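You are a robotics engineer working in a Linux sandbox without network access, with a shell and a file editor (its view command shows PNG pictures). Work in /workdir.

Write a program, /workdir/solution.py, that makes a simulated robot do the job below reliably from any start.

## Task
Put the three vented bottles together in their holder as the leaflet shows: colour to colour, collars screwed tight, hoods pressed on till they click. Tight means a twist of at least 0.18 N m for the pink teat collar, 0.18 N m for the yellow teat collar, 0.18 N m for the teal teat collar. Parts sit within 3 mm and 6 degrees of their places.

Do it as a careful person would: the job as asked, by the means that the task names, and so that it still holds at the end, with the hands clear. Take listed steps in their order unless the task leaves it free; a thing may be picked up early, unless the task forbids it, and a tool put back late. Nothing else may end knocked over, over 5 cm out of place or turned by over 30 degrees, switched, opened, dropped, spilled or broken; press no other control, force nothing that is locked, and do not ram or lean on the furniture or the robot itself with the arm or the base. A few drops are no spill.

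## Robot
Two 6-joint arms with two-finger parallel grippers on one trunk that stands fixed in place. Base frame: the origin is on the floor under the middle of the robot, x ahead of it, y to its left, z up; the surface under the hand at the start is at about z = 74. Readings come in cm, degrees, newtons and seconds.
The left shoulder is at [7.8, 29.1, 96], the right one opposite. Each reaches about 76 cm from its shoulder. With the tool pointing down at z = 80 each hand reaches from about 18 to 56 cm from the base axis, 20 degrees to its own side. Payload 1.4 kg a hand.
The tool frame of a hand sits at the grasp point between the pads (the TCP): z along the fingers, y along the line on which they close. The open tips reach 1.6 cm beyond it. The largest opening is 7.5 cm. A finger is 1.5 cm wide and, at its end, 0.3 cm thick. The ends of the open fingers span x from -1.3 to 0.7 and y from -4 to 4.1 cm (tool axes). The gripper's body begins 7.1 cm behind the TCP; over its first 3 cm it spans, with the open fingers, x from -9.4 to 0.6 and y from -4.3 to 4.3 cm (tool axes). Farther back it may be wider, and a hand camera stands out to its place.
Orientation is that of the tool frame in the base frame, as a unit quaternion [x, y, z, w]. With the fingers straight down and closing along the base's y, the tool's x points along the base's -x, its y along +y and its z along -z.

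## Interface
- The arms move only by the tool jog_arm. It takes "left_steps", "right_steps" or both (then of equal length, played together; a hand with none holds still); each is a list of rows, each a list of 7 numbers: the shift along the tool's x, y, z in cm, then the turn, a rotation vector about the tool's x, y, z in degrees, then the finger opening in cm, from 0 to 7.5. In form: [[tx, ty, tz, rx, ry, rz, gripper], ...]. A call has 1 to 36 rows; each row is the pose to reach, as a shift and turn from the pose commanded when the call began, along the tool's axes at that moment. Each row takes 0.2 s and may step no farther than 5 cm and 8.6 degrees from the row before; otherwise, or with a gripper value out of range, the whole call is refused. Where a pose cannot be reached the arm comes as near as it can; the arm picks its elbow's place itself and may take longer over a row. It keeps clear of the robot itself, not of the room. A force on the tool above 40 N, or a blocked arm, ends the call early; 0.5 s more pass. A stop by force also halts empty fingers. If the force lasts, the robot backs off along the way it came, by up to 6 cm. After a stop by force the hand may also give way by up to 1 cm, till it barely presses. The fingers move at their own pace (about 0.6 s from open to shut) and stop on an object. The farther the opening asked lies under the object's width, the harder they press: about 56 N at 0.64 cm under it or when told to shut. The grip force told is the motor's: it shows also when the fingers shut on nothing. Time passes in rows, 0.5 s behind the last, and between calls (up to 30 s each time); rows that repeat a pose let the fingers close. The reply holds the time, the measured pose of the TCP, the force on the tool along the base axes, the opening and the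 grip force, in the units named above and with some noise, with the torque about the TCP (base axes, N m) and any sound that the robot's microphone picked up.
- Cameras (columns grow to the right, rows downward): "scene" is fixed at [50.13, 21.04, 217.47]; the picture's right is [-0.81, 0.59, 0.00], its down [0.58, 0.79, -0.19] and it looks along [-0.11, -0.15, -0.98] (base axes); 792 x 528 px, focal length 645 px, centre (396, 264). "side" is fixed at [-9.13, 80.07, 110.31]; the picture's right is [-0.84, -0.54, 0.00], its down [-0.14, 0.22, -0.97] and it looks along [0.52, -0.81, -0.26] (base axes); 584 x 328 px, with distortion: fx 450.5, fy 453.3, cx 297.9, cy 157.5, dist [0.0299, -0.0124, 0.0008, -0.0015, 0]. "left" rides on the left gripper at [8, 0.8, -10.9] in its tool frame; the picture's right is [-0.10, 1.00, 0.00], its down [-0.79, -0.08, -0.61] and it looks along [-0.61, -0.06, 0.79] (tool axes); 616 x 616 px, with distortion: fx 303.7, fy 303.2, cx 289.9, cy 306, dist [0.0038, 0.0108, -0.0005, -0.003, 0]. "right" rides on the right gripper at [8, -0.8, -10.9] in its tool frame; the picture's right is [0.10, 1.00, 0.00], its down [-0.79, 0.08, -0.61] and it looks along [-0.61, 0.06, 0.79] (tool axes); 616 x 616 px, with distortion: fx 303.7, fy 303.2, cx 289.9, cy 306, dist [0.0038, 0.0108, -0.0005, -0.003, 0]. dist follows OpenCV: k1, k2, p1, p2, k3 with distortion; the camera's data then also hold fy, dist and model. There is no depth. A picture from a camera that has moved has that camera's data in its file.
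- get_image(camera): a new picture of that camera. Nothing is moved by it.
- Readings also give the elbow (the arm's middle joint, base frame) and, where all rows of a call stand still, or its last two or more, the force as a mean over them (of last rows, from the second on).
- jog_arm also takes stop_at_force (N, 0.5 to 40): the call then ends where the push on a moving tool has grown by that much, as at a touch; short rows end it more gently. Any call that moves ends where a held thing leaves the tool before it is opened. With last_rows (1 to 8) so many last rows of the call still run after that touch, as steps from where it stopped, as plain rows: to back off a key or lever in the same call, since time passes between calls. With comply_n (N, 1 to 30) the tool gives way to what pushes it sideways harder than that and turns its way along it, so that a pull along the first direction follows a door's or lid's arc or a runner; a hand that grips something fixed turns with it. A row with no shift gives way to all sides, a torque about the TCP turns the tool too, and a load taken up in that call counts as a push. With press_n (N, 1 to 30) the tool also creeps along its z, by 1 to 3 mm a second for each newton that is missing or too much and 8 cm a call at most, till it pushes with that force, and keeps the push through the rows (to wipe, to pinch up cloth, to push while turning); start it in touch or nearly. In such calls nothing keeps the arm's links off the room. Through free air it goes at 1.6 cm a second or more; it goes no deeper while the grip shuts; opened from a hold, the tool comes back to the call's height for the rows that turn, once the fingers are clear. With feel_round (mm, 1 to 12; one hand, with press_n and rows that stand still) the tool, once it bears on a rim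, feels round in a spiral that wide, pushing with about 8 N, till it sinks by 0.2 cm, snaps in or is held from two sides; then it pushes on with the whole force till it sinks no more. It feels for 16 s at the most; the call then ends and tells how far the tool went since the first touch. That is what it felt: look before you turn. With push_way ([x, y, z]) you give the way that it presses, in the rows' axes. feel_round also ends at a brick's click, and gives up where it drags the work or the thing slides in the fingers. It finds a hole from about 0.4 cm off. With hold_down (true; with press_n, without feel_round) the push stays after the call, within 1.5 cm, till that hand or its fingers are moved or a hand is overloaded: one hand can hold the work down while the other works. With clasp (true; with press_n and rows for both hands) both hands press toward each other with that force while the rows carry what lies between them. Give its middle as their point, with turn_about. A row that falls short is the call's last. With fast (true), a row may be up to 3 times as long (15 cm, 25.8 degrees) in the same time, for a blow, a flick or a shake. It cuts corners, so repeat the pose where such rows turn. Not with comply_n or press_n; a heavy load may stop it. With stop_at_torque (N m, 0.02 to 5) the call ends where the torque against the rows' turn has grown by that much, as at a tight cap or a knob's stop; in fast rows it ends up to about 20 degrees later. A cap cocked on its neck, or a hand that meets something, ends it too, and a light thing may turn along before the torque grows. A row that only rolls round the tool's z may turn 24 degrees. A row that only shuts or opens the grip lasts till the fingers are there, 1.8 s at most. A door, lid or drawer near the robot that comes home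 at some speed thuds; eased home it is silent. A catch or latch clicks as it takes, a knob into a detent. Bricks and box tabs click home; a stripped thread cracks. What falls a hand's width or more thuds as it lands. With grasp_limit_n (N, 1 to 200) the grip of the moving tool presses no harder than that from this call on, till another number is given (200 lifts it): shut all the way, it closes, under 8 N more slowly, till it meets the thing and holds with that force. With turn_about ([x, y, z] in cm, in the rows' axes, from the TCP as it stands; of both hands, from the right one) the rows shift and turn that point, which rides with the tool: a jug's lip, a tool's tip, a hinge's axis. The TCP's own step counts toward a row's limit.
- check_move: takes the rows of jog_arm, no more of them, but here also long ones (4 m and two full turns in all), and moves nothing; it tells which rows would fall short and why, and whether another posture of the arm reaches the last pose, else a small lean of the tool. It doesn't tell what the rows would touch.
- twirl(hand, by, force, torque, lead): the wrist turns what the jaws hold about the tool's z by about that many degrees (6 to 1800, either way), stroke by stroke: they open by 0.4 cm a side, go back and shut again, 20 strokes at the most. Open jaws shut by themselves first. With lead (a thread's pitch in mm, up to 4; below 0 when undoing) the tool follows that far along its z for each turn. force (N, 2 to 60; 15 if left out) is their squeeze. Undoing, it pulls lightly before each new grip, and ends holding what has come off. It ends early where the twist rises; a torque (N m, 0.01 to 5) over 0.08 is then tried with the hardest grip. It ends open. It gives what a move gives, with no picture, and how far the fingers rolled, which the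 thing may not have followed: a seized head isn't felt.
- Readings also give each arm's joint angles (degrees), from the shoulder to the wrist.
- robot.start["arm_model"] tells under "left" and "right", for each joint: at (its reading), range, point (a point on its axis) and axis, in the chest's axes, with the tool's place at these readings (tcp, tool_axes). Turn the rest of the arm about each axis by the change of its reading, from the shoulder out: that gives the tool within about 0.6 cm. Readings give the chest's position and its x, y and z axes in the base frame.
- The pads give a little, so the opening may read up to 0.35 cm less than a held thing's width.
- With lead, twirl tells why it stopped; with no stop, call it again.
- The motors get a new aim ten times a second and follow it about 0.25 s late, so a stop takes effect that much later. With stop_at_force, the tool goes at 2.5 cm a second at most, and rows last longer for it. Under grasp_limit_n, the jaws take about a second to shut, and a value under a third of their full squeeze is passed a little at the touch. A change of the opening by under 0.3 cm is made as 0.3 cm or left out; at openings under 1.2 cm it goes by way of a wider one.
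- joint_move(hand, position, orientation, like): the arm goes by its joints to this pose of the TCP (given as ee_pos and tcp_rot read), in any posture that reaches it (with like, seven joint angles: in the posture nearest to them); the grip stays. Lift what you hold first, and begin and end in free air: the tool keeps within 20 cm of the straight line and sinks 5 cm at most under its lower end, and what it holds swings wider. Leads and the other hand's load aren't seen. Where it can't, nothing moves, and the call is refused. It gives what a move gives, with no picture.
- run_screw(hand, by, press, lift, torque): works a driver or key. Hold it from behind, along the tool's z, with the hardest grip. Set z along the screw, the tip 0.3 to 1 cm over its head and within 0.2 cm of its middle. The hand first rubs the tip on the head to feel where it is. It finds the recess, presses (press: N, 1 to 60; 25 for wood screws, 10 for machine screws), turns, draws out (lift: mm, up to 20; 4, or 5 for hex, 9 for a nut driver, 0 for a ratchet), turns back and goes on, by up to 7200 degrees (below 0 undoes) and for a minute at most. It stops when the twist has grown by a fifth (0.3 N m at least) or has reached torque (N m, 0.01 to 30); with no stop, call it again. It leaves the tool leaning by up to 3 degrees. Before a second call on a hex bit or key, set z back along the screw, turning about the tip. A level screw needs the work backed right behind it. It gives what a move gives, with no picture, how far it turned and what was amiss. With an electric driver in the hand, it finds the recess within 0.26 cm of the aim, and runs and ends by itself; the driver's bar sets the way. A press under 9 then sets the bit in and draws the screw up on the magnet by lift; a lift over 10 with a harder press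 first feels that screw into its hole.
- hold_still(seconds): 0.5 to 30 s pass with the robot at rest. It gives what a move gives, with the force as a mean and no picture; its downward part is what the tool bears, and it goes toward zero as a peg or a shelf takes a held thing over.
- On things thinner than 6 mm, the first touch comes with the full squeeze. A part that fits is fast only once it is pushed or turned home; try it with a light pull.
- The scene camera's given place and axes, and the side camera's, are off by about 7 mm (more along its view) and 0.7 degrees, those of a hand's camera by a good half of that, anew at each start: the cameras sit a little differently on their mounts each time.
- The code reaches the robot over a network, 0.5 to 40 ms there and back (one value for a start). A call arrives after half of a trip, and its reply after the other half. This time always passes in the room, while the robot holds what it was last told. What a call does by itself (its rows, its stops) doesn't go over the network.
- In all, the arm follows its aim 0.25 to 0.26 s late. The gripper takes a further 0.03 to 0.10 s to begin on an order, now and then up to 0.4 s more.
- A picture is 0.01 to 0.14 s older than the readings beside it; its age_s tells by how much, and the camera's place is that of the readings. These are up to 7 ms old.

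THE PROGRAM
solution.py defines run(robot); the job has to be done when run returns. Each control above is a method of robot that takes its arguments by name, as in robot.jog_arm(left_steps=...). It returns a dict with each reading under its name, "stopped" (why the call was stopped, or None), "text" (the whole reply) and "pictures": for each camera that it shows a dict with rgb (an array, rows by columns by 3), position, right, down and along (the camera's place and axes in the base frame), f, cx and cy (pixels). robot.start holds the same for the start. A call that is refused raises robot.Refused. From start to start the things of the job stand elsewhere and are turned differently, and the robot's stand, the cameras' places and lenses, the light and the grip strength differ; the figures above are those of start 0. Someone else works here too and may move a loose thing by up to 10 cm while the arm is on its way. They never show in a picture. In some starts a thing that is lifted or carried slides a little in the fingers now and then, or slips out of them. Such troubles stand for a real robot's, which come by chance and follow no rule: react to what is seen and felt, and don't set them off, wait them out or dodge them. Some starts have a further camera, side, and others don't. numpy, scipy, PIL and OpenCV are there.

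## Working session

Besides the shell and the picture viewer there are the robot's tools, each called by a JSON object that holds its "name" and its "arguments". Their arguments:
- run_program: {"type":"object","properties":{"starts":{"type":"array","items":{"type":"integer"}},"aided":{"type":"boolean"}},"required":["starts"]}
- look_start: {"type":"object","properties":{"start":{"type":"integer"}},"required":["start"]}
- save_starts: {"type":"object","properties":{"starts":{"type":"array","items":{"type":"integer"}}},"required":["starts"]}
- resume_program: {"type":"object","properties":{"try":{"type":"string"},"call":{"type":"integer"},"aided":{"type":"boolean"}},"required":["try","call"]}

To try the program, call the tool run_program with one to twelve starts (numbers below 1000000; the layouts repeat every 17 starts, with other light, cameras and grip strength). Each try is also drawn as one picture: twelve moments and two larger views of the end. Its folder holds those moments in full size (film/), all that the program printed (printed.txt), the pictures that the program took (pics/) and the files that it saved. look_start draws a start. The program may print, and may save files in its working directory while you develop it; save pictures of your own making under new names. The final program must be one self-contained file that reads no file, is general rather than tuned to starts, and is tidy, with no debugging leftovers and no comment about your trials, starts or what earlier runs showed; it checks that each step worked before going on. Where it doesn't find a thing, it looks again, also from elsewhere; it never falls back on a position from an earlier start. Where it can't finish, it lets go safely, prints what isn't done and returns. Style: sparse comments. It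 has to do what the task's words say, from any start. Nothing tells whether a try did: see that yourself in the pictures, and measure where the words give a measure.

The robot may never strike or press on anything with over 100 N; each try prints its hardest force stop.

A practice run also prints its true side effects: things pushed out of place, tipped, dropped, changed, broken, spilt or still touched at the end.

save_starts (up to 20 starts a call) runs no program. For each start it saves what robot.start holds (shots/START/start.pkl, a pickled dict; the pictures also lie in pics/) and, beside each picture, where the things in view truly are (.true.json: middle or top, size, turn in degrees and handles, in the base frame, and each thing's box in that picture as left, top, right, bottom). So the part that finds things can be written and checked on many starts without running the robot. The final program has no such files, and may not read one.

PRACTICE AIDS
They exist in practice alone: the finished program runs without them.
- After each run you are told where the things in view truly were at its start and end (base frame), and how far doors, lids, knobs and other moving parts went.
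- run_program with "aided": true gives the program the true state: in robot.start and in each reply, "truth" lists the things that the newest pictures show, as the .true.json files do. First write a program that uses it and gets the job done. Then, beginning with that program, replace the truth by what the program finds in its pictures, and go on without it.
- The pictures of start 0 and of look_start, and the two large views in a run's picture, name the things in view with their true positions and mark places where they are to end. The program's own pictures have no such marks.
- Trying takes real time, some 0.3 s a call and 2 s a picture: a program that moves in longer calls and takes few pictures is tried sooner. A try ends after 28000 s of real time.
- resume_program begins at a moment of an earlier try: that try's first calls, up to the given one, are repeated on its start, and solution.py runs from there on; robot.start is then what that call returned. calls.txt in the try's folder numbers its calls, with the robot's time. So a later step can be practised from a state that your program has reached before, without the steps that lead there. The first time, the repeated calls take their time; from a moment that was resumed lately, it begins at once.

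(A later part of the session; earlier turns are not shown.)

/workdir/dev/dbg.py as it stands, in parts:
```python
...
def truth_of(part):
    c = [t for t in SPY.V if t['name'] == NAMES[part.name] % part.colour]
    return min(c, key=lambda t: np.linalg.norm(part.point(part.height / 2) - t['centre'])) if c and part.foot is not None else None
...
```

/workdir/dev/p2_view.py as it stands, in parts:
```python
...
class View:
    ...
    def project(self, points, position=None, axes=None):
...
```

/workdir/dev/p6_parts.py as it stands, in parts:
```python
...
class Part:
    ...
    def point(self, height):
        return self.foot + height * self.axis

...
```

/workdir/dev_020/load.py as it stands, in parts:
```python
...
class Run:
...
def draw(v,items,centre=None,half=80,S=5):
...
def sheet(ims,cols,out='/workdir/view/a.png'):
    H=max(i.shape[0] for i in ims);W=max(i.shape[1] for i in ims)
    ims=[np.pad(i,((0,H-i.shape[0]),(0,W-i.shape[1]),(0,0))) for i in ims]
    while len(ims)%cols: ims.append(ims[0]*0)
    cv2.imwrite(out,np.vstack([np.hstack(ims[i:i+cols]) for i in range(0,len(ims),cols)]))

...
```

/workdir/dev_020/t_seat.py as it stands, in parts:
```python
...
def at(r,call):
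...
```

```bash
cd /workdir/dev; cat dbg.py load.py t_seat.py ed.py
```

```text
import pickle, time, traceback, base64, zlib
np.set_printoptions(precision=2, suppress=True, linewidth=220)
LOG = []
STATE = None
FIRST = 0
NOTES = None
def note(*a):
    print(f'[{len(LOG)+FIRST}]', *[round(float(v),2) if isinstance(v,(float,np.floating)) else str(v).replace('np.float64','') for v in a], file=NOTES, flush=True)
def snapshot(rig):
    return pickle.dumps({k: v for k, v in rig.__dict__.items() if k not in ('robot', 'heard')})
class Spy:
    def __init__(s, robot):
        s.robot = robot; s.start = robot.start; s.Refused = robot.Refused; s.rig=None
        s.T = {}; s.V = []; s.take(robot.start); s.marks = {}
    def take(s, r):
        for t in r.get('truth', []): s.T[t['name']] = dict(t, at=len(LOG))
        if r['pictures']: s.V = r.get('truth', [])
    def __getattr__(s, name):
        def f(**kw):
            r = getattr(s.robot, name)(**kw)
            s.take(r)
            lite = {k: v for k, v in r.items() if k != 'pictures'}
            lite['pictures'] = {c: {k: v for k, v in p.items() if k != 'rgb'} for c, p in r['pictures'].items()}
            st = None if s.rig is None else {a.name: dict(aim=a.aim.copy(), joints=a.joints.copy(), error=a.error.copy(), mount=a.mount, opening=a.opening) for a in s.rig.arms}
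            if st: st['holder'] = s.rig.holder; st['rig'] = snapshot(s.rig) if name == 'get_image' else None
            LOG.append((name, kw, lite, st))
            ex = [l for l in r['text'].split('\n') if not l.startswith(('left_','right_','chest','time','left joints','right joints','taken','every row','stops so far'))]
            if ex and name != 'check_move': note(name, *ex)
            return r
        return f
    def true(s, name):
        return [t for n, t in s.T.items() if name in n]
    def tell(s, *names):
        for n in names:
            for t in s.true(n): note('   TRUE', t['name'], t['centre'], 'yaw', t['yaw'], 'tilt', t['tilt'], t['foot_top_z'], '' if t['at'] == len(LOG) - 1 else 'OLD')
    def mark(s, tag):
        s.marks[tag] = (len(LOG) + FIRST, snapshot(s.rig)); note('MARK', tag)
def dump(spy):
    pickle.dump(dict(start=START, log=LOG, holder=spy.rig.holder, marks=spy.marks, first=FIRST), open('log.pkl', 'wb'))
def show(arm, tag=''):
    p, R = arm.tool()
    note(tag, arm.name, 'p', p, 'qerr', arm.joints - arm.aim, 'F', arm.force, 'T', arm.torque, 'w', arm.opening, arm.squeeze)
class _U(pickle.Unpickler):
    def find_class(s, m, n):
        return globals()[n] if n in ('Arm', 'Part') else super().find_class(m, n)
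class _P(pickle.Pickler):
    pass
def snapshot(rig):
    def plain(v):
        if type(v).__name__ in ('Arm', 'Part'): return ('__obj__', type(v).__name__, id(v), plain({k: x for k, x in v.__dict__.items() if k != 'sights'}))
        if isinstance(v, dict): return {k: plain(x) for k, x in v.items()}
        if isinstance(v, (list, tuple)): return type(v)(plain(x) for x in v)
        return v
    return pickle.dumps(plain({k: v for k, v in rig.__dict__.items() if k not in ('robot', 'heard')}))
def restore(data):
    seen = {}
    def make(v):
        if isinstance(v, tuple) and len(v) == 4 and isinstance(v[0], str) and v[0] == '__obj__':
            if v[2] not in seen:
                o = seen[v[2]] = object.__new__(globals()[v[1]]); o.__dict__.update(make(v[3]))
            return seen[v[2]]
        if isinstance(v, dict): return {k: make(x) for k, x in v.items()}
        if isinstance(v, (list, tuple)): return type(v)(make(x) for x in v)
        return v
    return make(pickle.loads(data))
def run(robot):
    global START, SPY, NOTES
    NOTES = open('notes.txt', 'w')
    SPY = spy = Spy(robot); START = dict(robot.start)
    if STATE:
        rig = object.__new__(RIG); rig.__dict__.update(restore(zlib.decompress(base64.b64decode(STATE)))); rig.robot = spy; rig.heard = ''
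        START = None
    else: rig = RIG(spy)
    spy.rig = rig
    try: experiment(rig, spy)
    except Exception: print(traceback.format_exc()[-700:]); note(traceback.format_exc())
    finally: dump(spy)
RIG = globals().get('Job', Rig)

NAMES = {'bottle': '%s vented bottle', 'collar': '%s teat collar', 'hood': '%s bottle hood', 'vent': 'vent tube%.0s'}
def truth_of(part):
    c = [t for t in SPY.V if t['name'] == NAMES[part.name] % part.colour]
    return min(c, key=lambda t: np.linalg.norm(part.point(part.height / 2) - t['centre'])) if c and part.foot is not None else None
def off(part, seat=None):
    t = truth_of(part)
    if not t: return ''
    h = SPY.true('holder')[0]
    if seat is not None:
        b = [x for x in SPY.V if x['name'] == NAMES['bottle'] % part.colour]
        ref = b[0]['centre'][:2] if b and part.name != 'bottle' else on_holder([*h['centre'][:2], h['yaw']], [HOLE_AT[part.colour], 0, 0])[:2]
        return f"TRUE miss {np.array(t['centre'][:2]) - ref} tilt {t['tilt']} foot {t['foot_top_z'][0]}"
    g = SPY.rig.holder
    p = on_holder([*h['centre'][:2], h['yaw']], (part.point(part.height / 2) - on_holder(g, [0, 0, 0])) @ rot([0, 0, g[2]]))
    return f"ERR {p - t['centre']} tilt {t['tilt']}"
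def turns(collar):
    if not SPY.T: return ''
    SPY.get_image(camera='scene' if not SIDE else 'side')
    c, b = [SPY.true(NAMES[n] % collar.colour)[0] for n in ('collar', 'bottle')]
    return f"TRUE rel {wrap(c['yaw'] - b['yaw'])} bottle {b['yaw']} {b['centre']} tilt {b['tilt']} dz {c['centre'][2] - b['centre'][2]:.1f} age {len(LOG) - 1 - c['at']} {len(LOG) - 1 - b['at']}"
SIDE = False
def mark(tag): SPY.mark(tag)

def inspect(part):
    note('TROUBLE', traceback.format_exc().splitlines()[-1])
    SPY.get_image(camera='scene')
    for t in SPY.V:
        if t['name'] == NAMES[part.name] % part.colour: note('   TRUE', t['name'], t['centre'], 'yaw', t['yaw'], 'tilt', t['tilt'], t['foot_top_z'])
    for a in SPY.rig.arms: show(a)
import glob,pickle,sys,os
for f in sorted(glob.glob('/workdir/dev/p[0-9]_*.py')): exec(compile(open(f).read(),f,'exec'))
np.set_printoptions(precision=2, suppress=True, linewidth=220)
def note(*a): print(*a)
class Run:
    def __init__(s,d):
        s.d=d if '/' in d else glob.glob(f'/workdir/runs/{d}*')[0]; s.L=pickle.load(open(s.d+'/log.pkl','rb')); s.log=s.L['log']; s.start=s.L['start'] or pickle.load(open('/workdir/shots/%s/start.pkl'%s.d.split('start')[-1],'rb'))
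        s.files=sorted(f for f in glob.glob(s.d+'/pics/*.png') if not os.path.basename(f).startswith('000'))
        s.idx=[i for i,l in enumerate(s.log) if l[0]=='get_image']
        s.files=s.files[len(s.files)-len(s.idx):]
        s.arms={n:Arm(n,s.start) for n in ('left','right')}
        s.by={int(os.path.basename(f)[:3]):(f,i) for f,i in zip(s.files,s.idx)}
    def truth(s,n=None):
        T={t['name']:t for t in s.start.get('truth',[])}
        for l in s.log[:(s.by[n][1]+1 if n else 0)]:
            T.update({t['name']:t for t in l[2].get('truth',[])})
        return T
    def view(s,n,final=True):
        f,i=s.by[n]; name,kw,r,st=s.log[i]; cam=kw['camera']
        pic=dict(r['pictures'][cam]); pic['rgb']=cv2.imread(f)[...,::-1]
        if cam in s.arms:
            a=s.arms[cam]; k=s.log[-1][3][cam] if final else st[cam]
            a.joints=st[cam]['joints']; a.error=k['error']; a.mount=k['mount']; a.opening=st[cam]['opening']
            v=View(pic); a.mark(v); v.arm=a; v.tool=a.tool()
        else: v=View(pic)
        v.raw=pic['rgb']
        return v
def draw(v,items,centre=None,half=80,S=5):
    im=cv2.resize(np.ascontiguousarray(v.raw[...,::-1]),None,fx=S,fy=S,interpolation=cv2.INTER_CUBIC)
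    im=(255*(im/255.)**0.7).astype(np.uint8)
    for px,col in items:
        for p in px: cv2.circle(im,tuple(np.round((p+.5)*S-.5).astype(int).clip(-9999,9999).tolist()),1,col,-1)
    if centre is not None:
        im=np.pad(im,((half*S,)*2,(half*S,)*2,(0,0))); c=np.round(centre*S).astype(int).clip(0,[im.shape[1]-2*half*S,im.shape[0]-2*half*S])
        im=im[c[1]:c[1]+2*half*S,c[0]:c[0]+2*half*S]
    return im
def sheet(ims,cols,out='/workdir/view/a.png'):
    H=max(i.shape[0] for i in ims);W=max(i.shape[1] for i in ims)
    ims=[np.pad(i,((0,H-i.shape[0]),(0,W-i.shape[1]),(0,0))) for i in ims]
    while len(ims)%cols: ims.append(ims[0]*0)
    cv2.imwrite(out,np.vstack([np.hstack(ims[i:i+cols]) for i in range(0,len(ims),cols)]))

def off(*a): return ''
def mark(*a): pass
def turns(*a): return ''
def pic_at(r,call): return min(r.by,key=lambda k:abs(r.by[k][1]+1+r.L['first']-call))
exec(open('/workdir/dev/load.py').read())
exec(open('/workdir/dev/dbg.py').read().replace('def run(','def _run(').replace('def note(','def _note('))
def at(r,call):
    n=pic_at(r,call); i=r.by[n][1]; name,kw,rep,st=r.log[i]
    g=object.__new__(Job); g.__dict__.update(restore(st['rig']))
    for p in g.parts.values(): p.profile=p.kind.profile
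    class S: pass
    global SPY
    SPY=S(); SPY.V=rep.get('truth',[]); SPY.T=r.truth(n); SPY.rig=g; SPY.true=lambda name:[t for k,t in SPY.T.items() if name in k]
    pic=dict(rep['pictures'][kw['camera']]); pic['rgb']=cv2.imread(r.by[n][0])[...,::-1]; v=View(pic); v.raw=pic['rgb']
    arm=getattr(g,kw['camera'],None)
    if arm: arm.mark(v)
    return g,arm,v
def over(v,p,col):
    ax=upright(p.axis); return [(v.project(e[0]@ax.T+p.foot),col) for e in contour(p.profile,p.paint,ax.T@(v.position-p.foot))]
if __name__=='__main__' and len(sys.argv)>1:
    r=Run('018'); ims=[]
    for call,c in ((167,'pink'),(172,'pink'),(181,'pink'),(226,'pink'),(247,'yellow'),(253,'yellow'),(307,'yellow'),(329,'teal'),(333,'teal'),(403,'teal'),(422,'pink'),(424,'pink')):
        g,arm,v=at(r,call); print(call)
        if arm.held: g.see_held(arm,v)
        g.see_seat(v,c); w=g.whole(c)
        ims.append(draw(v,over(v,w,(0,255,0)),v.project(w.point(9)),170,1))
    sheet(ims,4)
def sub(f,a,b,n=1):
    s=open(f).read(); assert s.count(a)>=1,(f,a); assert n==0 or s.count(a)==1,(f,a,s.count(a)); open(f,'w').write(s.replace(a,b))
def between(f,a,b,new):
    s=open(f).read(); i=s.index(a); j=s.index(b,i+1) if b else len(s); open(f,'w').write(s[:i]+new+s[j:])
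```

```bash
cd /workdir/dev; sed -n 48,72p p7_scene.py | head -5; sed -n 40,72p p7_scene.py
```

```text
            if part.placed and part is not bottle and bottle.foot is not None:
                part.foot, part.axis = bottle.point(part.kind.seat - BOTTLE.seat - part.sunk), bottle.axis

    # -------- free ways


    def loose(self):
        return [part for part in self.parts.values() if not part.placed and not self.holding(part)]

    def align(self):
        """What sits on a bottle goes with it."""
        for part in self.parts.values():
            bottle = self.parts["bottle", part.colour]
            if part.placed and part is not bottle and bottle.foot is not None:
                part.foot, part.axis = bottle.point(part.kind.seat - BOTTLE.seat - part.sunk), bottle.axis

    # -------- free ways

    def room(self, arm, poses, width, ignore=(), moving=False):
        """The smallest gap round the hand in each of these poses; a moving hand minds its load and the other arm."""
        balls = hand_balls(arm, width, moving)
        points, tips = np.array([at + balls[:, :3] @ axes.T for at, axes in poses]), balls[:, 3] < 0.8
        gaps = [points[..., 2] - TABLE + 2 * tips, box_gap(points, [0, 0, 60], [15, 50, 29.5])]
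        gaps += [cylinder_gap(points, side.points[0] - 10 * UP, UP, 6, 20) for side in self.arms]
        gaps += [cylinder_gap(points, np.r_[slot, TABLE], UP, 5.3, STAND_TOP - TABLE) + 2 * tips for slot in self.stand]
        if self.holder is not None:
            gaps.append(box_gap((points - on_holder(self.holder, [0, 0, -2])) @ rot([0, 0, self.holder[2]]), 0, [12, 4, 2]))
        if moving:
            others = arm_balls(self.other(arm))
            gaps.append((np.linalg.norm(points[:, :, None] - others[:, :3], axis=-1) - others[:, 3]).min(-1) - 2)
        carried = [arm.held] + (self.stack(arm.held.colour) if arm.held and arm.held.kind is BOTTLE else [])
        gaps += [cylinder_gap(points, part.foot, part.axis, part.radius, part.height)
                 for part in self.known() if part not in ignore and part not in carried]
        return (np.min(gaps, 0) - balls[:, 3]).min(1)

    def stance(self, arm, pose_at, lift, width, ignore, shun=None, headings=None):
        """The cost and heading of the best way to bring the hand to pose_at(heading) from this far above.
```

```bash
cd /workdir/runs; grep -n "TROUBLE\|MARK" 023_start7/notes.txt | head -60
```

```text
60:[48] MARK install bottle teal
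83:[68] MARK install bottle yellow
107:[89] MARK install bottle pink
133:[112] MARK install vent teal
164:[134] MARK install vent yellow
195:[156] MARK install vent pink
225:[177] MARK install collar pink
287:[215] MARK screw collar pink
299:[238] MARK run down pink
304:[245] MARK both pink
334:[271] MARK install collar yellow
416:[318] TROUBLE <run_path>.Trouble: the yellow collar cannot be lined up
422:[326] MARK install collar yellow
432:[330] TROUBLE <run_path>.Trouble: the right hand cannot reach [44.  4. 91.]
439:[342] MARK install collar yellow
504:[378] TROUBLE <run_path>.Trouble: the yellow collar cannot be lined up
511:[390] MARK install collar yellow
583:[436] TROUBLE <run_path>.Trouble: the yellow collar cannot be lined up
589:[444] MARK install collar yellow
632:[468] MARK screw collar yellow
645:[492] MARK run down yellow
650:[499] MARK both yellow
682:[527] MARK install collar teal
736:[561] MARK screw collar teal
757:[620] MARK run down teal
762:[627] MARK both teal
786:[649] MARK install hood pink
818:[672] MARK press hood pink
834:[688] MARK install hood yellow
864:[709] MARK press hood yellow
883:[728] MARK install hood teal
915:[751] MARK press hood teal
```

```bash
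cd /workdir/runs; sed -n 334,632p 023_start7/notes.txt | cut -c1-210 | grep -v "get_image\|settle\|cross" | head -190
```

```text
[271] MARK install collar yellow
[271]    plan yellow collar right [ 2.62 91.09 25.    0.5 ] 40.43 23.99
[274]    pick yellow collar [0. 0. 0.] 0.0 ERR [-4.71  8.5  -0.02] tilt 0
[277]       at yellow collar None [(0.67)] 
[277]       at teal collar [ 34.95 -15.82  74.  ] [(0.66), (0.76)] ERR [ 0.28 -0.09 -0.02] tilt 0
[277]       at pink hood [ 55.66 -14.44  74.  ] [(1.0), (0.97)] ERR [ 0.28 -0.14  0.  ] tilt 0
[277]       at yellow hood [ 56.25 -36.19  74.  ] [(1.0)] ERR [ 0.85 -0.3   0.  ] tilt 0
[277]       at teal hood [ 56.26 -23.09  74.  ] [(1.0), (1.0)] ERR [ 0.37 -0.1   0.  ] tilt 0
[280]       at yellow collar [ 29.14 -23.2   74.  ] [(0.67), (0.86)] ERR [ 0.16 -0.26 -0.02] tilt 0
[280]       at teal collar [ 34.87 -16.02  74.  ] [(0.66), (0.76), (0.83)] ERR [ 0.2  -0.29 -0.02] tilt 0
[280]       at pink hood [ 55.65 -14.66  74.  ] [(1.0), (0.97), (0.88)] ERR [ 0.28 -0.36  0.  ] tilt 0
[280]       at yellow hood [ 55.7 -36.7  74. ] [(1.0), (1.0)] ERR [ 0.3 -0.8  0. ] tilt 0
[280]       at teal hood [ 56.25 -23.35  74.  ] [(1.0), (1.0), (1.0)] ERR [ 0.37 -0.35  0.  ] tilt 0
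[280]    plan yellow collar right [ 0.96 46.67 25.    0.  ] 16.38 24.12
[283]    pick yellow collar [-0.09  0.14  0.18] 0.85 ERR [ 0.08 -0.09  0.16] tilt 0
[286]    grip [-0.3  -0.17 -0.05] 4.36
[289]       holder [-0.12  0.25  0.26] 0.88
[289]       stack yellow [-0.06  0.05  0.07] [-0.   -0.01  1.  ] 0.71 ERR [ 0.04 -0.02  0.06] tilt 0
[289]    watch left [ 31.4    9.43 102.1 ] -23.28 45.0 vs 71.62 0.34
[291]       side holder [ 0.47 -0.2   0.  ] 0.87
[291]       stack yellow [-0.14  0.14  0.17] [-0.  0.  1.] 0.81 ERR [-0.09  0.08  0.16] tilt 0
[291]       held yellow collar [0.09 0.   0.26] [16.89  0.12] [0.42, 0.41, 0.03, 0.44, 0.33, 0.04, 0.3, 0.39, 0.0, 0.55, 0.29] ERR [0.33 0.53 0.26] tilt 1
[291]    over yellow collar [ 0.15 -0.65] 3.9 17.28 TRUE miss [ 0.1 -0.5] tilt 1 foot 89.7
[294]       holder [-0.02 -0.02  0.16] 0.86
[294]       stack yellow [-0.05  0.05  0.06] [-0. -0.  1.] 0.8 ERR [ 0.05 -0.03  0.05] tilt 0
[295]       side holder [ 0.48 -0.17  0.  ] 0.84
[295]       stack yellow [-0.16  0.15  0.19] [-0.  0.  1.] 0.8 ERR [-0.1   0.08  0.18] tilt 0
[295]       held yellow collar [-0.12 -0.   -0.39] [-13.68   0.11] [0.7, 0.45, 0.41] ERR [ 0.12 -0.04 -0.03] tilt 17
[295]    over yellow collar [0.07 0.11] 2.17 14.09 TRUE miss [-0.2 -0.5] tilt 17 foot 87.6
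[298]       holder [-0.01  0.01 -0.16] 0.89
[298]       stack yellow [-0.06  0.05  0.06] [-0.   -0.01  1.  ] 0.81 ERR [ 0.05 -0.01  0.05] tilt 0
[299]       side holder [ 0.51 -0.19  0.  ] 0.83
[299]       stack yellow [-0.15  0.15  0.18] [-0.  0.  1.] 0.81 ERR [-0.1   0.09  0.17] tilt 0
[299]       held yellow collar [0.02 0.   0.01] [1.13 0.11] [0.64, 0.62, 0.37, 0.67, 0.65] ERR [ 0.18  0.02 -0.01] tilt 3
[299]    over yellow collar [ 0.02 -0.07] 2.52 0.83 TRUE miss [-0.1 -0.1] tilt 3 foot 88.6
[301]       holder [ 0.01 -0.01 -0.02] 0.92
[301]       stack yellow [-0.04  0.09  0.01] [ 0. -0.  1.] 0.83 ERR [0.05 0.   0.  ] tilt 0
[302]       side holder [ 0.5  -0.18  0.  ] 0.82
[302]       stack yellow [-0.01  0.04  0.04] [-0.  0.  1.] 0.76 ERR [0.06 0.03 0.03] tilt 0
[302]       held yellow collar [0.14 0.   0.15] [7.44 0.11] [0.64, 0.65, 0.61, 0.7] ERR [0.27 0.38 0.13] tilt 4
[302]    over yellow collar [ 0.01 -0.02] 0.27 7.28 TRUE miss [-0.1 -0.1] tilt 4 foot 86.1
[305]       holder [-0.01 -0.    0.1 ] 0.84
[305]       stack yellow [-0.05  0.06  0.03] [-0.   -0.01  1.  ] 0.78 ERR [ 0.05 -0.01  0.02] tilt 0
[306]       side holder [ 0.5  -0.18  0.  ] 0.89
[306]       stack yellow [-0.16  0.13  0.18] [-0.  0.  1.] 0.82 ERR [-0.09  0.08  0.17] tilt 0
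[306]       held yellow collar [-0.13 -0.   -0.13] [-8.99  0.11] [0.68, 0.35, 0.32, 0.64] ERR [ 0.1  -0.05 -0.  ] tilt 12
[306]    over yellow collar [0.07 0.07] 2.35 9.08 TRUE miss [-0.1 -0.3] tilt 12 foot 88.0
[310]       holder [ 0.04  0.03 -0.06] 0.94
[310]       stack yellow [-0.07  0.05  0.06] [-0.   -0.01  1.  ] 0.79 ERR [ 0.05 -0.01  0.05] tilt 0
[311]       side holder [ 0.49 -0.13  0.  ] 0.9
[311]       stack yellow [-0.13  0.14  0.18] [-0.  0.  1.] 0.83 ERR [-0.08  0.08  0.17] tilt 0
[311]       held yellow collar [-0.01 -0.   -0.05] [1.4  0.11] [0.53, 0.53, 0.34, 0.59, 0.42, 0.07, 0.46, 0.42] ERR [ 0.14 -0.02 -0.06] tilt 3
[311]    over yellow collar [ 0.   -0.03] 2.56 1.28 TRUE miss [-0.1  0. ] tilt 3 foot 88.7
[314]       holder [-0.03 -0.02 -0.02] 0.9
[314]       stack yellow [-0.04  0.11 -0.  ] [ 0. -0.  1.] 0.83 ERR [ 0.06  0.02 -0.01] tilt 0
[315]       side holder [ 0.53 -0.12  0.  ] 0.91
[315]       stack yellow [-0.04  0.04  0.05] [-0.  0.  1.] 0.77 ERR [0.03 0.03 0.04] tilt 0
[315]       held yellow collar [ 0.11 -0.   -0.02] [-4.18  0.11] [0.65, 0.67, 0.35, 0.65, 0.52] ERR [ 0.15  0.04 -0.11] tilt 4
[315]    over yellow collar [0.05 0.21] 0.12 4.25 TRUE miss [-0.1  0. ] tilt 4 foot 86.2
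[318] TROUBLE <run_path>.Trouble: the yellow collar cannot be lined up
[319]    TRUE yellow teat collar [43.8, 5.3, 89.0] yaw 50.0 tilt 0 [86.4, 91.7]
[319]  left p [ 31.25   9.31 102.1 ] qerr [ 0.43  0.48 -0.34  0.57  0.2   0.42] F [ 0.9 -1.1 -0.1] T [0.04 0.03 0.01] w 7.51 0.0
[319]  right p [44.32  4.08 88.31] qerr [-0.46 -0.83 -0.56  0.73 -0.54 -0.48] F [ 1.3 -0.8  1.6] T [-0.01  0.02  0.05] w 4.36 28.2
[326] MARK install collar yellow
[328]       holder [0.02 0.01 0.03] 0.92
[328]       stack yellow [-0.05  0.07  0.01] [-0.   -0.01  1.  ] 0.67 ERR [0.06 0.01 0.  ] tilt 0
[328]    watch left [ 31.41   9.44 102.1 ] -23.26 45.0 vs 72.73 0.36
[330]       side holder [ 0.51 -0.17  0.  ] 0.89
[330]       stack yellow [-0.14  0.12  0.16] [-0.  0.  1.] 0.83 ERR [-0.08  0.08  0.15] tilt 0
[330]       held yellow collar [ 0.53 -0.    0.07] [-16.98   0.06] [0.52, 0.52, 0.03, 0.53, 0.38, 0.04, 0.58, 0.38, 0.0] ERR [ 0.15  0.07 -0.07] tilt 1
[330]    over yellow collar [0.34 1.06] 3.68 17.89 TRUE miss [0.  0.2] tilt 1 foot 89.8
[330] TROUBLE <run_path>.Trouble: the right hand cannot reach [44.  4. 91.]
[331]    TRUE yellow teat collar [43.9, 5.4, 92.4] yaw 51.0 tilt 1 [89.8, 95.1]
[331]  left p [ 31.24   9.43 102.31] qerr [ 0.3   0.47 -0.93  1.25  0.03  0.44] F [ 2.1 -1.1  2.6] T [ 0.05  0.03 -0.06] w 7.51 0.1
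[331]  right p [44.44  4.26 91.7 ] qerr [-0.25 -0.64 -0.69  0.32  0.11 -0.02] F [ 0.  -1.4  1.7] T [-0.03  0.02 -0.03] w 4.36 29.0
[342] MARK install collar yellow
[342]    plan yellow collar right [ 1.23 56.64 25.    0.  ] 16.35 23.93
[344]    pick yellow collar [ 0.13 -0.47 -0.18] 0.82 ERR [ 0.08 -0.47  0.28] tilt 0
[344]    plan yellow collar right [ 1.23 55.44 25.    0.  ] 15.17 23.93
[346]    pick yellow collar [ 0.   -0.01 -0.03] 0.82 ERR [ 0.09 -0.47  0.25] tilt 0
[349]    grip [-0.11 -0.06 -0.11] 4.37
[352]       holder [-0.    0.   -0.09] 0.93
[352]       stack yellow [-0.05  0.07  0.05] [ 0.   -0.01  1.  ] 0.72 ERR [ 0.05 -0.    0.04] tilt 0
[352]    watch left [ 31.41   9.44 102.1 ] -23.26 45.0 vs 72.29 0.35
[354]       side holder [ 0.47 -0.12  0.  ] 0.95
[354]       stack yellow [-0.12  0.1   0.13] [-0.  0.  1.] 0.83 ERR [-0.05  0.07  0.12] tilt 0
[354]       held yellow collar [ 0.03  0.   -0.1 ] [9.27 0.02] [0.57, 0.57, 0.06, 0.63, 0.68] ERR [ 0.16  0.22 -0.04] tilt 1
[354]    over yellow collar [-0.3  -0.14] 3.31 9.1 TRUE miss [-0.3  0. ] tilt 1 foot 89.4
[357]       holder [-0.03  0.02  0.15] 0.87
[357]       stack yellow [-0.05  0.05  0.06] [ 0. -0.  1.] 0.82 ERR [ 0.05 -0.02  0.05] tilt 0
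[358]       side holder [ 0.49 -0.16  0.  ] 0.91
[358]       stack yellow [-0.12  0.12  0.14] [-0.  0.  1.] 0.82 ERR [-0.06  0.06  0.13] tilt 0
[358]       held yellow collar [-0.07  0.   -0.06] [-5.82  0.01] [0.63, 0.48, 0.39, 0.64, 0.41, 0.04] ERR [ 0.12 -0.01  0.02] tilt 9
[358]    over yellow collar [ 0.05 -0.02] 2.36 5.82 TRUE miss [-0.1 -0.3] tilt 9 foot 88.1
[360]       holder [ 0.03 -0.04 -0.06] 0.89
[360]       stack yellow [-0.06  0.06  0.04] [-0.   -0.01  1.  ] 0.81 ERR [0.05 0.   0.03] tilt 0
[361]       side holder [ 0.47 -0.11  0.  ] 0.9
[361]       stack yellow [-0.12  0.1   0.15] [-0.  0.  1.] 0.82 ERR [-0.07  0.06  0.14] tilt 0
[361]       held yellow collar [-0.   -0.    0.07] [5.79 0.01] [0.59, 0.59, 0.21, 0.67, 0.48] ERR [ 0.12  0.15 -0.04] tilt 3
[361]    over yellow collar [-0.09 -0.06] 2.4 5.82 TRUE miss [-0.1  0. ] tilt 3 foot 88.4
[363]       holder [-0.02  0.02 -0.01] 0.86
[363]       stack yellow [-0.05  0.06  0.04] [-0. -0.  1.] 0.82 ERR [ 0.05 -0.02  0.03] tilt 0
[364]       side holder [ 0.5  -0.16  0.  ] 0.92
[364]       stack yellow [-0.16  0.12  0.18] [-0.  0.  1.] 0.79 ERR [-0.09  0.07  0.17] tilt 0
[364]       held yellow collar [ 0.03  0.   -0.05] [-5.62  0.01] [0.64, 0.63, 0.54, 0.64, 0.39, 0.06] ERR [ 0.14  0.03 -0.04] tilt 9
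[364]    over yellow collar [0.06 0.01] 2.4 5.56 TRUE miss [-0.1 -0.3] tilt 9 foot 88.1
[366]       holder [-0.   -0.03 -0.07] 0.87
[366]       stack yellow [-0.06  0.06  0.04] [-0.   -0.01  1.  ] 0.81 ERR [ 0.05 -0.01  0.03] tilt 0
[367]       side holder [ 0.51 -0.13  0.  ] 0.9
[367]       stack yellow [-0.16  0.13  0.19] [-0.  0.  1.] 0.81 ERR [-0.11  0.08  0.18] tilt 0
[367]       held yellow collar [-0.01  0.    0.18] [13.87  0.01] [0.51, 0.51, 0.09, 0.51, 0.54, 0.08, 0.46, 0.47, 0.12, 0.57] ERR [0.21 0.43 0.12] tilt 4
[367]    over yellow collar [-0.11 -0.22] 2.72 13.97 TRUE miss [-0.1 -0.1] tilt 4 foot 88.5
[369]       holder [0.01 0.04 0.2 ] 0.84
[369]       stack yellow [-0.05  0.04  0.07] [ 0. -0.  1.] 0.78 ERR [ 0.05 -0.04  0.06] tilt 0
[370]       side holder [ 0.5  -0.17  0.  ] 0.91
[370]       stack yellow [-0.17  0.14  0.19] [-0.  0.  1.] 0.78 ERR [-0.11  0.08  0.18] tilt 0
[370]       held yellow collar [ 0.04  0.   -0.24] [-14.37   0.01] [0.71, 0.45, 0.15] ERR [ 0.13  0.01 -0.05] tilt 17
[370]    over yellow collar [0.08 0.18] 2.16 14.45 TRUE miss [-0.2 -0.5] tilt 17 foot 87.5
[375]       holder [ 0.02 -0.   -0.14] 0.93
[375]       stack yellow [-0.06  0.04  0.07] [-0.   -0.01  1.  ] 0.79 ERR [ 0.05 -0.02  0.06] tilt 0
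[376]       side holder [ 0.45 -0.15  0.  ] 0.91
[376]       stack yellow [-0.15  0.15  0.19] [-0.  0.  1.] 0.8 ERR [-0.1   0.08  0.18] tilt 0
[376]       held yellow collar [ 0.02 -0.    0.04] [5.89 0.01] [0.64, 0.65, 0.18, 0.65, 0.64] ERR [ 0.15  0.12 -0.01] tilt 3
[376]    over yellow collar [-0.08 -0.07] 2.33 6.07 TRUE miss [-0.1  0. ] tilt 3 foot 88.4
[378] TROUBLE <run_path>.Trouble: the yellow collar cannot be lined up
[379]    TRUE yellow teat collar [43.9, 5.0, 91.4] yaw 35.0 tilt 9 [88.3, 94.4]
[379]  left p [ 31.14   9.48 102.03] qerr [ 0.23  0.19 -0.26  0.86 -0.32  0.35] F [ 1.  -0.1  0.5] T [ 0.06  0.02 -0.06] w 7.51 0.0
[379]  right p [44.42  4.09 90.63] qerr [-0.39 -0.62 -0.65  0.78 -0.64 -0.58] F [0.2 0.4 1.2] T [0.   0.04 0.04] w 4.37 28.7
[390] MARK install collar yellow
[390]    plan yellow collar right [ 1.23 55.62 25.    0.  ] 15.35 23.79
[392]    pick yellow collar [-0.03  0.14  0.02] 0.85 ERR [-0.01 -0.39  0.21] tilt 0
[395]    grip [-0.18 -0.02 -0.15] 4.37
[398]       holder [ 0.02 -0.02 -0.02] 0.93
[398]       stack yellow [-0.06  0.06  0.05] [-0.   -0.01  1.  ] 0.68 ERR [ 0.04 -0.01  0.04] tilt 0
[398]    watch left [ 31.44   9.42 102.1 ] -23.27 45.0 vs 72.23 0.35
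[400]       side holder [ 0.42 -0.12  0.  ] 0.93
[400]       stack yellow [-0.09  0.12  0.12] [-0.  0.  1.] 0.82 ERR [-0.04  0.07  0.11] tilt 0
[400]       held yellow collar [-0.12  0.   -0.11] [ 1.46 -0.23] [0.55, 0.55, 0.04, 0.47, 0.44, 0.05, 0.35, 0.53, 0.04, 0.47, 0.37] ERR [ 0.1  -0.02 -0.06] tilt 1
[400]    over yellow collar [-0.06 -0.14] 3.46 1.65 TRUE miss [-0.1 -0.1] tilt 1 foot 89.6
[404]       holder [-0.05 -0.01 -0.07] 0.87
[404]       stack yellow [-0.04  0.1   0.01] [ 0. -0.  1.] 0.83 ERR [ 0.05  0.01 -0.  ] tilt 0
[405]       side holder [ 0.47 -0.1   0.  ] 0.89
[405]       stack yellow [-0.03  0.03  0.04] [-0.  0.  1.] 0.77 ERR [0.04 0.02 0.03] tilt 0
[405]       held yellow collar [ 0.21 -0.   -0.05] [19.41 -0.22] [0.56, 0.56, 0.53, 0.64, 0.64, 0.11] ERR [ 0.31  0.68 -0.2 ] tilt 1
[405]    over yellow collar [-0.01 -0.25] 0.07 19.64 TRUE miss [ 0.  -0.1] tilt 1 foot 86.2
[410]       holder [-0.04  0.03  0.3 ] 0.75
[410]       stack yellow [-0.04  0.06  0.04] [ 0. -0.  1.] 0.8 ERR [ 0.06 -0.03  0.03] tilt 0
[411]       side holder [ 0.5  -0.16  0.  ] 0.88
[411]       stack yellow [-0.18  0.13  0.19] [-0.  0.  1.] 0.8 ERR [-0.11  0.09  0.18] tilt 0
[411]       held yellow collar [-0.19  0.   -0.05] [-18.18  -0.22] [0.61, 0.29, 0.05, 0.42, 0.14, 0.03, 0.66] ERR [ 0.08 -0.01  0.01] tilt 21
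[411]    over yellow collar [0.08 0.2 ] 2.46 18.56 TRUE miss [-0.2 -0.6] tilt 21 foot 87.6
[413]       holder [ 0.08 -0.   -0.21] 0.99
[413]       stack yellow [-0.06  0.05  0.03] [-0.   -0.01  1.  ] 0.78 ERR [ 0.05 -0.01  0.02] tilt 0
[414]       side holder [ 0.42 -0.15  0.  ] 0.88
[414]       stack yellow [-0.14  0.13  0.17] [-0.  0.  1.] 0.81 ERR [-0.08  0.08  0.16] tilt 0
[414]       held yellow collar [-0.02 -0.    0.  ] [ 1.11 -0.22] [0.67, 0.67, 0.06, 0.62, 0.47] ERR [ 0.12 -0.01 -0.08] tilt 3
[414]    over yellow collar [-0.03  0.  ] 2.44 0.82 TRUE miss [-0.1  0. ] tilt 3 foot 88.6
[419]       holder [-0.03 -0.02 -0.02] 0.87
[419]       stack yellow [-0.04  0.1  -0.  ] [ 0. -0.  1.] 0.81 ERR [ 0.06  0.01 -0.01] tilt 0
[420]       side holder [ 0.44 -0.11  0.  ] 0.87
[420]       stack yellow [-0.    0.02  0.02] [-0.  0.  1.] 0.78 ERR [0.07 0.01 0.01] tilt 0
[420]       held yellow collar [ 0.07  0.   -0.08] [-6.94 -0.22] [0.65, 0.65, 0.56, 0.57, 0.55] ERR [ 0.13 -0.12 -0.16] tilt 4
[420]    over yellow collar [0.16 0.19] -0.01 7.07 TRUE miss [0. 0.] tilt 4 foot 86.1
[427]       holder [ 0.03  0.06 -0.1 ] 0.96
[427]       stack yellow [-0.05  0.06  0.06] [-0.   -0.01  1.  ] 0.78 ERR [ 0.05 -0.    0.05] tilt 0
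[428]       side holder [ 0.41 -0.15  0.  ] 0.9
[428]       stack yellow [-0.11  0.1   0.13] [-0.  0.  1.] 0.8 ERR [-0.05  0.06  0.12] tilt 0
[428]       held yellow collar [-0.01 -0.   -0.02] [ 5.03 -0.22] [0.76, 0.76] ERR [ 0.15 -0.04 -0.15] tilt 4
[428]    over yellow collar [-0.07 -0.11] 2.49 5.09 TRUE miss [-0.1  0.1] tilt 4 foot 88.6
[432]       holder [-0.03 -0.04  0.08] 0.88
[432]       stack yellow [-0.06  0.07  0.04] [-0.   -0.01  1.  ] 0.78 ERR [0.05 0.   0.03] tilt 0
[433]       side holder [ 0.49 -0.11  0.  ] 0.9
[433]       stack yellow [-0.09  0.1   0.12] [-0.  0.  1.] 0.81 ERR [-0.04  0.06  0.11] tilt 0
[433]       held yellow collar [ 0.   -0.    0.41] [24.03 -0.22] [0.51, 0.51, 0.06, 0.53, 0.48, 0.08, 0.44, 0.47, 0.25, 0.55, 0.41] ERR [0.32 0.66 0.05] tilt 2
[433]    over yellow collar [-0.04 -0.34] 3.01 24.6 TRUE miss [0. 0.] tilt 2 foot 88.8
[436] TROUBLE <run_path>.Trouble: the yellow collar cannot be lined up
[437]    TRUE yellow teat collar [43.7, 4.7, 91.0] yaw 33.0 tilt 27 [87.2, 94.7]
[437]  left p [ 31.28   9.61 102.13] qerr [-0.02 -0.04 -0.12  0.76 -0.25  0.02] F [ 1.7 -1.1  0.6] T [ 0.02 -0.02  0.01] w 7.51 0.1
[437]  right p [44.34  4.07 90.13] qerr [-0.25 -1.04 -0.31  0.64 -0.29 -0.65] F [ 1.  -0.4  0.9] T [-0.02  0.03  0.07] w 4.37 29.9
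[444] MARK install collar yellow
[446]       holder [ 0.09 -0.17  0.13] 0.96
[446]       stack yellow [-0.03  0.14 -0.02] [0. 0. 1.] 0.84 ERR [ 0.07  0.03 -0.03] tilt 0
[446]    watch left [ 35.65  15.29 102.1 ] -53.29 45.0 vs 32.54 0.44
[448]       side holder [ 0.06 -0.09  0.  ] 0.72
[448]       stack yellow [-0.01 -0.01 -0.03] [-0. -0.  1.] 0.83 ERR [ 0.09  0.04 -0.04] tilt 0
[448]       held yellow collar [ 0.08  0.   -0.1 ] [-14.37  -0.2 ] [0.7, 0.58, 0.0] ERR [0.35 0.19 0.27] tilt 27
[448]    over yellow collar [-0.07  0.2 ] 3.28 14.71 TRUE miss [-0.9 -0.3] tilt 27 foot 88.0
[450]       holder [ 0.03  0.01 -0.09] 0.93
[450]       stack yellow [-0.07  0.1  -0.  ] [-0.01 -0.    1.  ] 0.81 ERR [ 0.06  0.02 -0.01] tilt 0
[451]       side holder [ 0.02 -0.1   0.  ] 0.71
```

```bash
cd /workdir/dev; cat > t_a.py <<'E'
import sys; sys.argv=sys.argv[:1]
exec(open('t_seat.py').read())
r=Run('023_start7'); ims=[]
for call in (291,302,330,354,405,433):
    g,arm,v=at(r,call); h=g.right; p=h.held
    t=truth_of(p); print(call,arm.name,t['centre'],t['tilt'])
    ims.append(draw(v,[],v.project(p.point(2.5)),55,5))
sheet(ims,3)
E
python3 t_a.py
```

```text
291 left [44.0, 4.7, 92.3] 1
302 left [43.8, 5.1, 88.9] 4
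330 left [43.9, 5.4, 92.4] 1
354 left [43.6, 5.2, 92.1] 1
405 left [43.9, 5.1, 88.9] 1
433 left [43.9, 5.2, 91.5] 2
```

View /workdir/view/a.png

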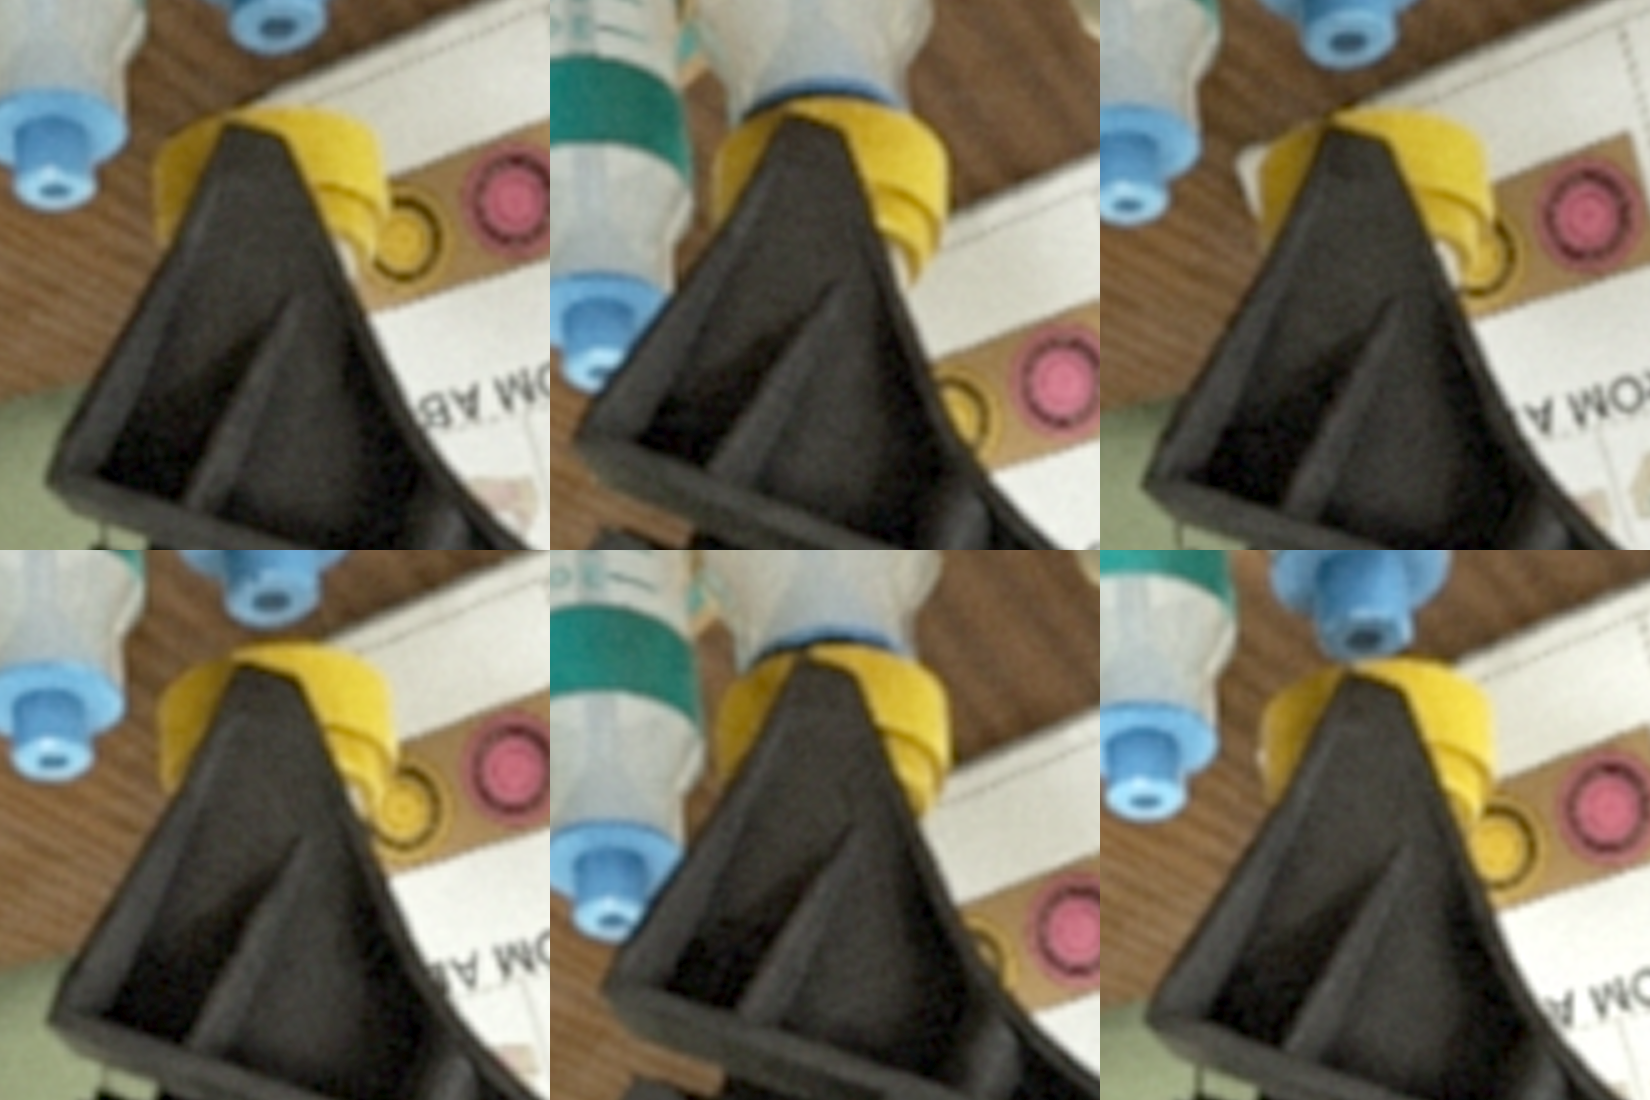

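```bash
cd /workdir; grep -n "def see_held" -A22 dev_020/p7_scene.py; cd runs; for d in 021_start0 022_start0 023_start*; do echo $d; grep " held " $d/notes.txt 2>/dev/null| awk '{print}' | sed -E 's/\[[0-9. ,]+\] ERR/ERR/' | grep -v "yellow collar" | awk '{ if ($0 ~ /tilt ([3-9]|[1-9][0-9])$/) print }' | cut -c1-150; done
```

```text
237:    def see_held(self, arm, view):
238-        """Measures how the held part sits between the fingers."""
239-        part, (position, axes) = arm.held, arm.tool()
240-        if part.kind is BOTTLE and self.parts["collar", part.colour].placed:
241-            shape = self.whole(part.colour)
242-        else:
243-            shape = copy.copy(part)
244-            shape.profile = [(radius * part.kind.squash, *rest) for radius, *rest in part.profile]
245-        pivot, across = position + axes[:, 2], axes[:, 1]
246-        frame = np.stack([unit(np.cross(across, part.axis)), across, part.axis], 1)
247-        fits, swings = [], 6 if shape.height > 6 else 0.1
248-        for drop, swing in ((0, 0), (0.7, 0), (1.4, 0), (0, 10), (0, -10), (0, 22), (0, -22)):
249-            if swing and max(quality for _, quality in fits) > 0.5:
250-                break
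251-            turn = rot(swing * across)
252-            guess = shape.at(pivot + turn @ (part.foot - pivot) - drop * UP, turn @ part.axis)
253-            fits.append(fit_part(view, guess, [0.3, 0.12, 0.5, 0.5, 6 if swing else swings], 0.5, frame, pivot=pivot))
254-            if fits[-1][1] > 0.65:
255-                break
256-        seen, quality = max(fits, key=lambda fit: fit[1])
257-        note('      held', part, seen.foot - part.foot, seen.axis - part.axis, [round(f[1], 2) for f in fits], off(part.at(seen.foot, seen.axis)))  #D
258-        if quality < 0.35:
259-            raise Trouble(f"the {part} is not seen in the hand")
021_start0
022_start0
023_start10
[469]       held pink hood [-0.08 -0.    0.16] [-4.15 -0.25] ERR [ 0.07 -0.01 -0.03] tilt 7
[475]       held pink hood [-0.17 -0.    0.15] [-7.86 -0.25] ERR [ 0.19 -0.09 -0.03] tilt 8
023_start13
[221]       held pink collar [-0.03 -0.    0.07] [-2.57 -0.21] ERR [ 0.04 -0.03 -0.11] tilt 4
[396]       held teal collar [0.01 0.   0.07] [ 6.27 -0.11] ERR [ 0.03  0.09 -0.04] tilt 4
[410]       held teal collar [0.01 0.   0.13] [ 5.51 -0.11] ERR [-0.05  0.05 -0.05] tilt 6
[438]       held teal collar [-0.01  0.    0.1 ] [ 3.96 -0.11] ERR [-0.01  0.05 -0.08] tilt 4
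023_start4
[233]       held pink collar [-0.15 -0.    0.17] [-5.53 -0.46] ERR [ 0.21  0.13 -0.05] tilt 12
[240]       held pink collar [ 0.09 -0.01  0.09] [ 3.07 -0.46] ERR [0.31 0.31 0.03] tilt 6
[244]       held pink collar [-0.02 -0.    0.02] [-0.79 -0.46] ERR [0.31 0.32 0.1 ] tilt 10
[541]       held pink hood [ 0.06  0.   -0.09] [3.78 0.04] ERR [-0.   -0.02  0.  ] tilt 3
023_start7
[199]       held pink collar [-0.16  0.   -0.24] [-6.56 -0.16] ERR [ 0.19 -0.03 -0.09] tilt 10
[202]       held pink collar [ 0.05  0.   -0.07] [ 5.28 -0.16] ERR [ 0.19  0.12 -0.25] tilt 3
[205]       held pink collar [-0.03  0.    0.06] [-3.32 -0.16] ERR [ 0.2   0.01 -0.07] tilt 8
[209]       held pink collar [ 0.13  0.   -0.1 ] [ 0.8  -0.16] ERR [ 0.27  0.1  -0.25] tilt 5
[545]       held teal collar [-0.16  0.   -0.07] [-8.26 -0.32] ERR [0.14 0.01 0.01] tilt 12
[549]       held teal collar [-0.   -0.   -0.04] [ 1.06 -0.32] ERR [ 0.07  0.   -0.11] tilt 3
[555]       held teal collar [ 0.16  0.   -0.05] [-0.31 -0.31] ERR [ 0.13  0.16 -0.14] tilt 4
023_start9
```

```bash
cd /workdir/runs; grep -n -B14 -A6 "TROUBLE" 023_start4/notes.txt | cut -c1-200; echo; grep -n -B12 -A6 "TROUBLE" 023_start10/notes.txt | cut -c1-200
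```

```text
137-[122]    down [-0.18 -0.11] 0.01 [-2.9  2.4  3. ]
138-[126]       holder [0.15 0.09 0.1 ] 0.91
139-[127]       side holder [-0.53 -0.01  0.  ] 0.94
140-[127]    check pink bottle [-0.08 -0.06 -0.05] 0.8 0.83 ERR [ 0.04 -0.02 -0.06] tilt 0
141-[127]    check pink bottle [-0.02 -0.01 -0.09] 0.72 0.85 ERR [ 0.07  0.03 -0.1 ] tilt 0
142-[127] MARK install vent teal
143-[127]    plan vent for the teal bottle left [ 3.73 60.23 40.    0.  ] 0.23 47.01
144-[127]       cross right [ 28. -40. 101.] [((0.0), 101)]
145-[128]       cross left [52.69 29.63 88.21] [((0.8), 88), ((0.0), 90)]
146-[130]    pick vent for the teal bottle [0.1  0.44 0.  ] 0.73 ERR [-0.17  0.6   0.02] tilt 0
147-[133]    grip [0.1  0.11 0.03] 1.64
148-[134]       cross left [48.91 -5.94 98.34] [((0.0), 98)]
149-[136]       holder [0. 0. 0.] 0.0
150-[136]       stack teal [-0.03 -0.15  0.01] [0. 0. 1.] 0.05 ERR [ 0.16 -0.18 -0.  ] tilt 0
151:[136] TROUBLE <run_path>.Trouble: the teal place is not where it was
152-[137]    TRUE vent tube [55.1, 36.4, 80.2] yaw -105.0 tilt 0 [75.2, 85.3]
153-[137]    TRUE vent tube [49.8, -4.8, 93.1] yaw 176.0 tilt 1 [88.1, 98.2]
154-[137]    TRUE vent tube [52.3, 25.8, 80.2] yaw -105.0 tilt 0 [75.2, 85.3]
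155-[137]  left p [48.8  -5.85 98.51] qerr [-0.35 -1.45  1.56 -0.28  0.27  0.44] F [-3.9  3.6 -2.5] T [ 0.01 -0.02  0.05] w 1.64 14.0
156-[137]  right p [ 28.1  -40.22 100.9 ] qerr [-0.   -0.15  0.38 -0.5  -0.32 -0.48] F [-2.   1.9 -1.1] T [ 0.01 -0.01  0.04] w 7.5 0.0
157-[139]       cross left [ 28.  40. 101.] [((0.0), 101)]

211-[168]       holder [ 0.01  0.02 -0.03] 0.88
212-[168]       stack yellow [-0.05 -0.01 -0.02] [-0. -0.  1.] 0.82 ERR [ 0.05  0.   -0.03] tilt 0
213-[169]       side holder [-0.2   0.37  0.  ] 0.9
214-[169]       stack yellow [ 0.02  0.06 -0.03] [ 0. -0.  1.] 0.81 ERR [ 0.07  0.05 -0.04] tilt 0
215-[169]    check vent for the yellow bottle [-0.02  0.06  0.07] 1.32 0.83 ERR [ 0.   -0.04  0.09] tilt 0
216-[169]    check vent for the yellow bottle [ 0.08 -0.01  0.16] 2.98 0.8 ERR [-0.11 -0.21  0.19] tilt 0
217-[169] MARK install vent pink
218-[169]    plan vent for the pink bottle left [ 0.06 10.59 25.    0.  ] 10.49 45.33
219-[169]       cross right [ 28. -40. 101.] [((0.0), 101)]
220-[170]       cross left [50.17 38.18 88.35] [((0.0), 91)]
221-[172]    pick vent for the pink bottle [0.1  0.18 0.01] 0.76 ERR [0.34 0.15 0.03] tilt 0
222-[175]    grip [ 0.04 -0.07 -0.1 ] 3.19
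223:[177] TROUBLE <run_path>.Trouble: the vent for the pink bottle was not gripped
224-[178]    TRUE vent tube [52.1, 38.7, 80.2] yaw -90.0 tilt 0 [75.2, 85.3]
225-[178]    TRUE vent tube [41.8, -4.7, 82.0] yaw -71.0 tilt 0 [77.0, 87.1]
226-[178]    TRUE vent tube [41.1, 3.3, 82.0] yaw -116.0 tilt 0 [77.0, 87.1]
227-[178]  left p [50.3  38.27 88.63] qerr [ 0.23  1.14 -0.02  0.12  0.17  0.31] F [ 0.6  0.1 -1.6] T [ 0.   -0.04  0.01] w 4.71 0.1
228-[178]  right p [ 28.09 -40.03 101.17] qerr [ 0.31 -0.26  0.05 -0.12 -0.22 -0.16] F [-2.1  0.3 -0.5] T [ 0.02 -0.03  0.04] w 7.49 0.1
229-[180]       cross left [ 28.  40. 101.] [((0.0), 101)]
```

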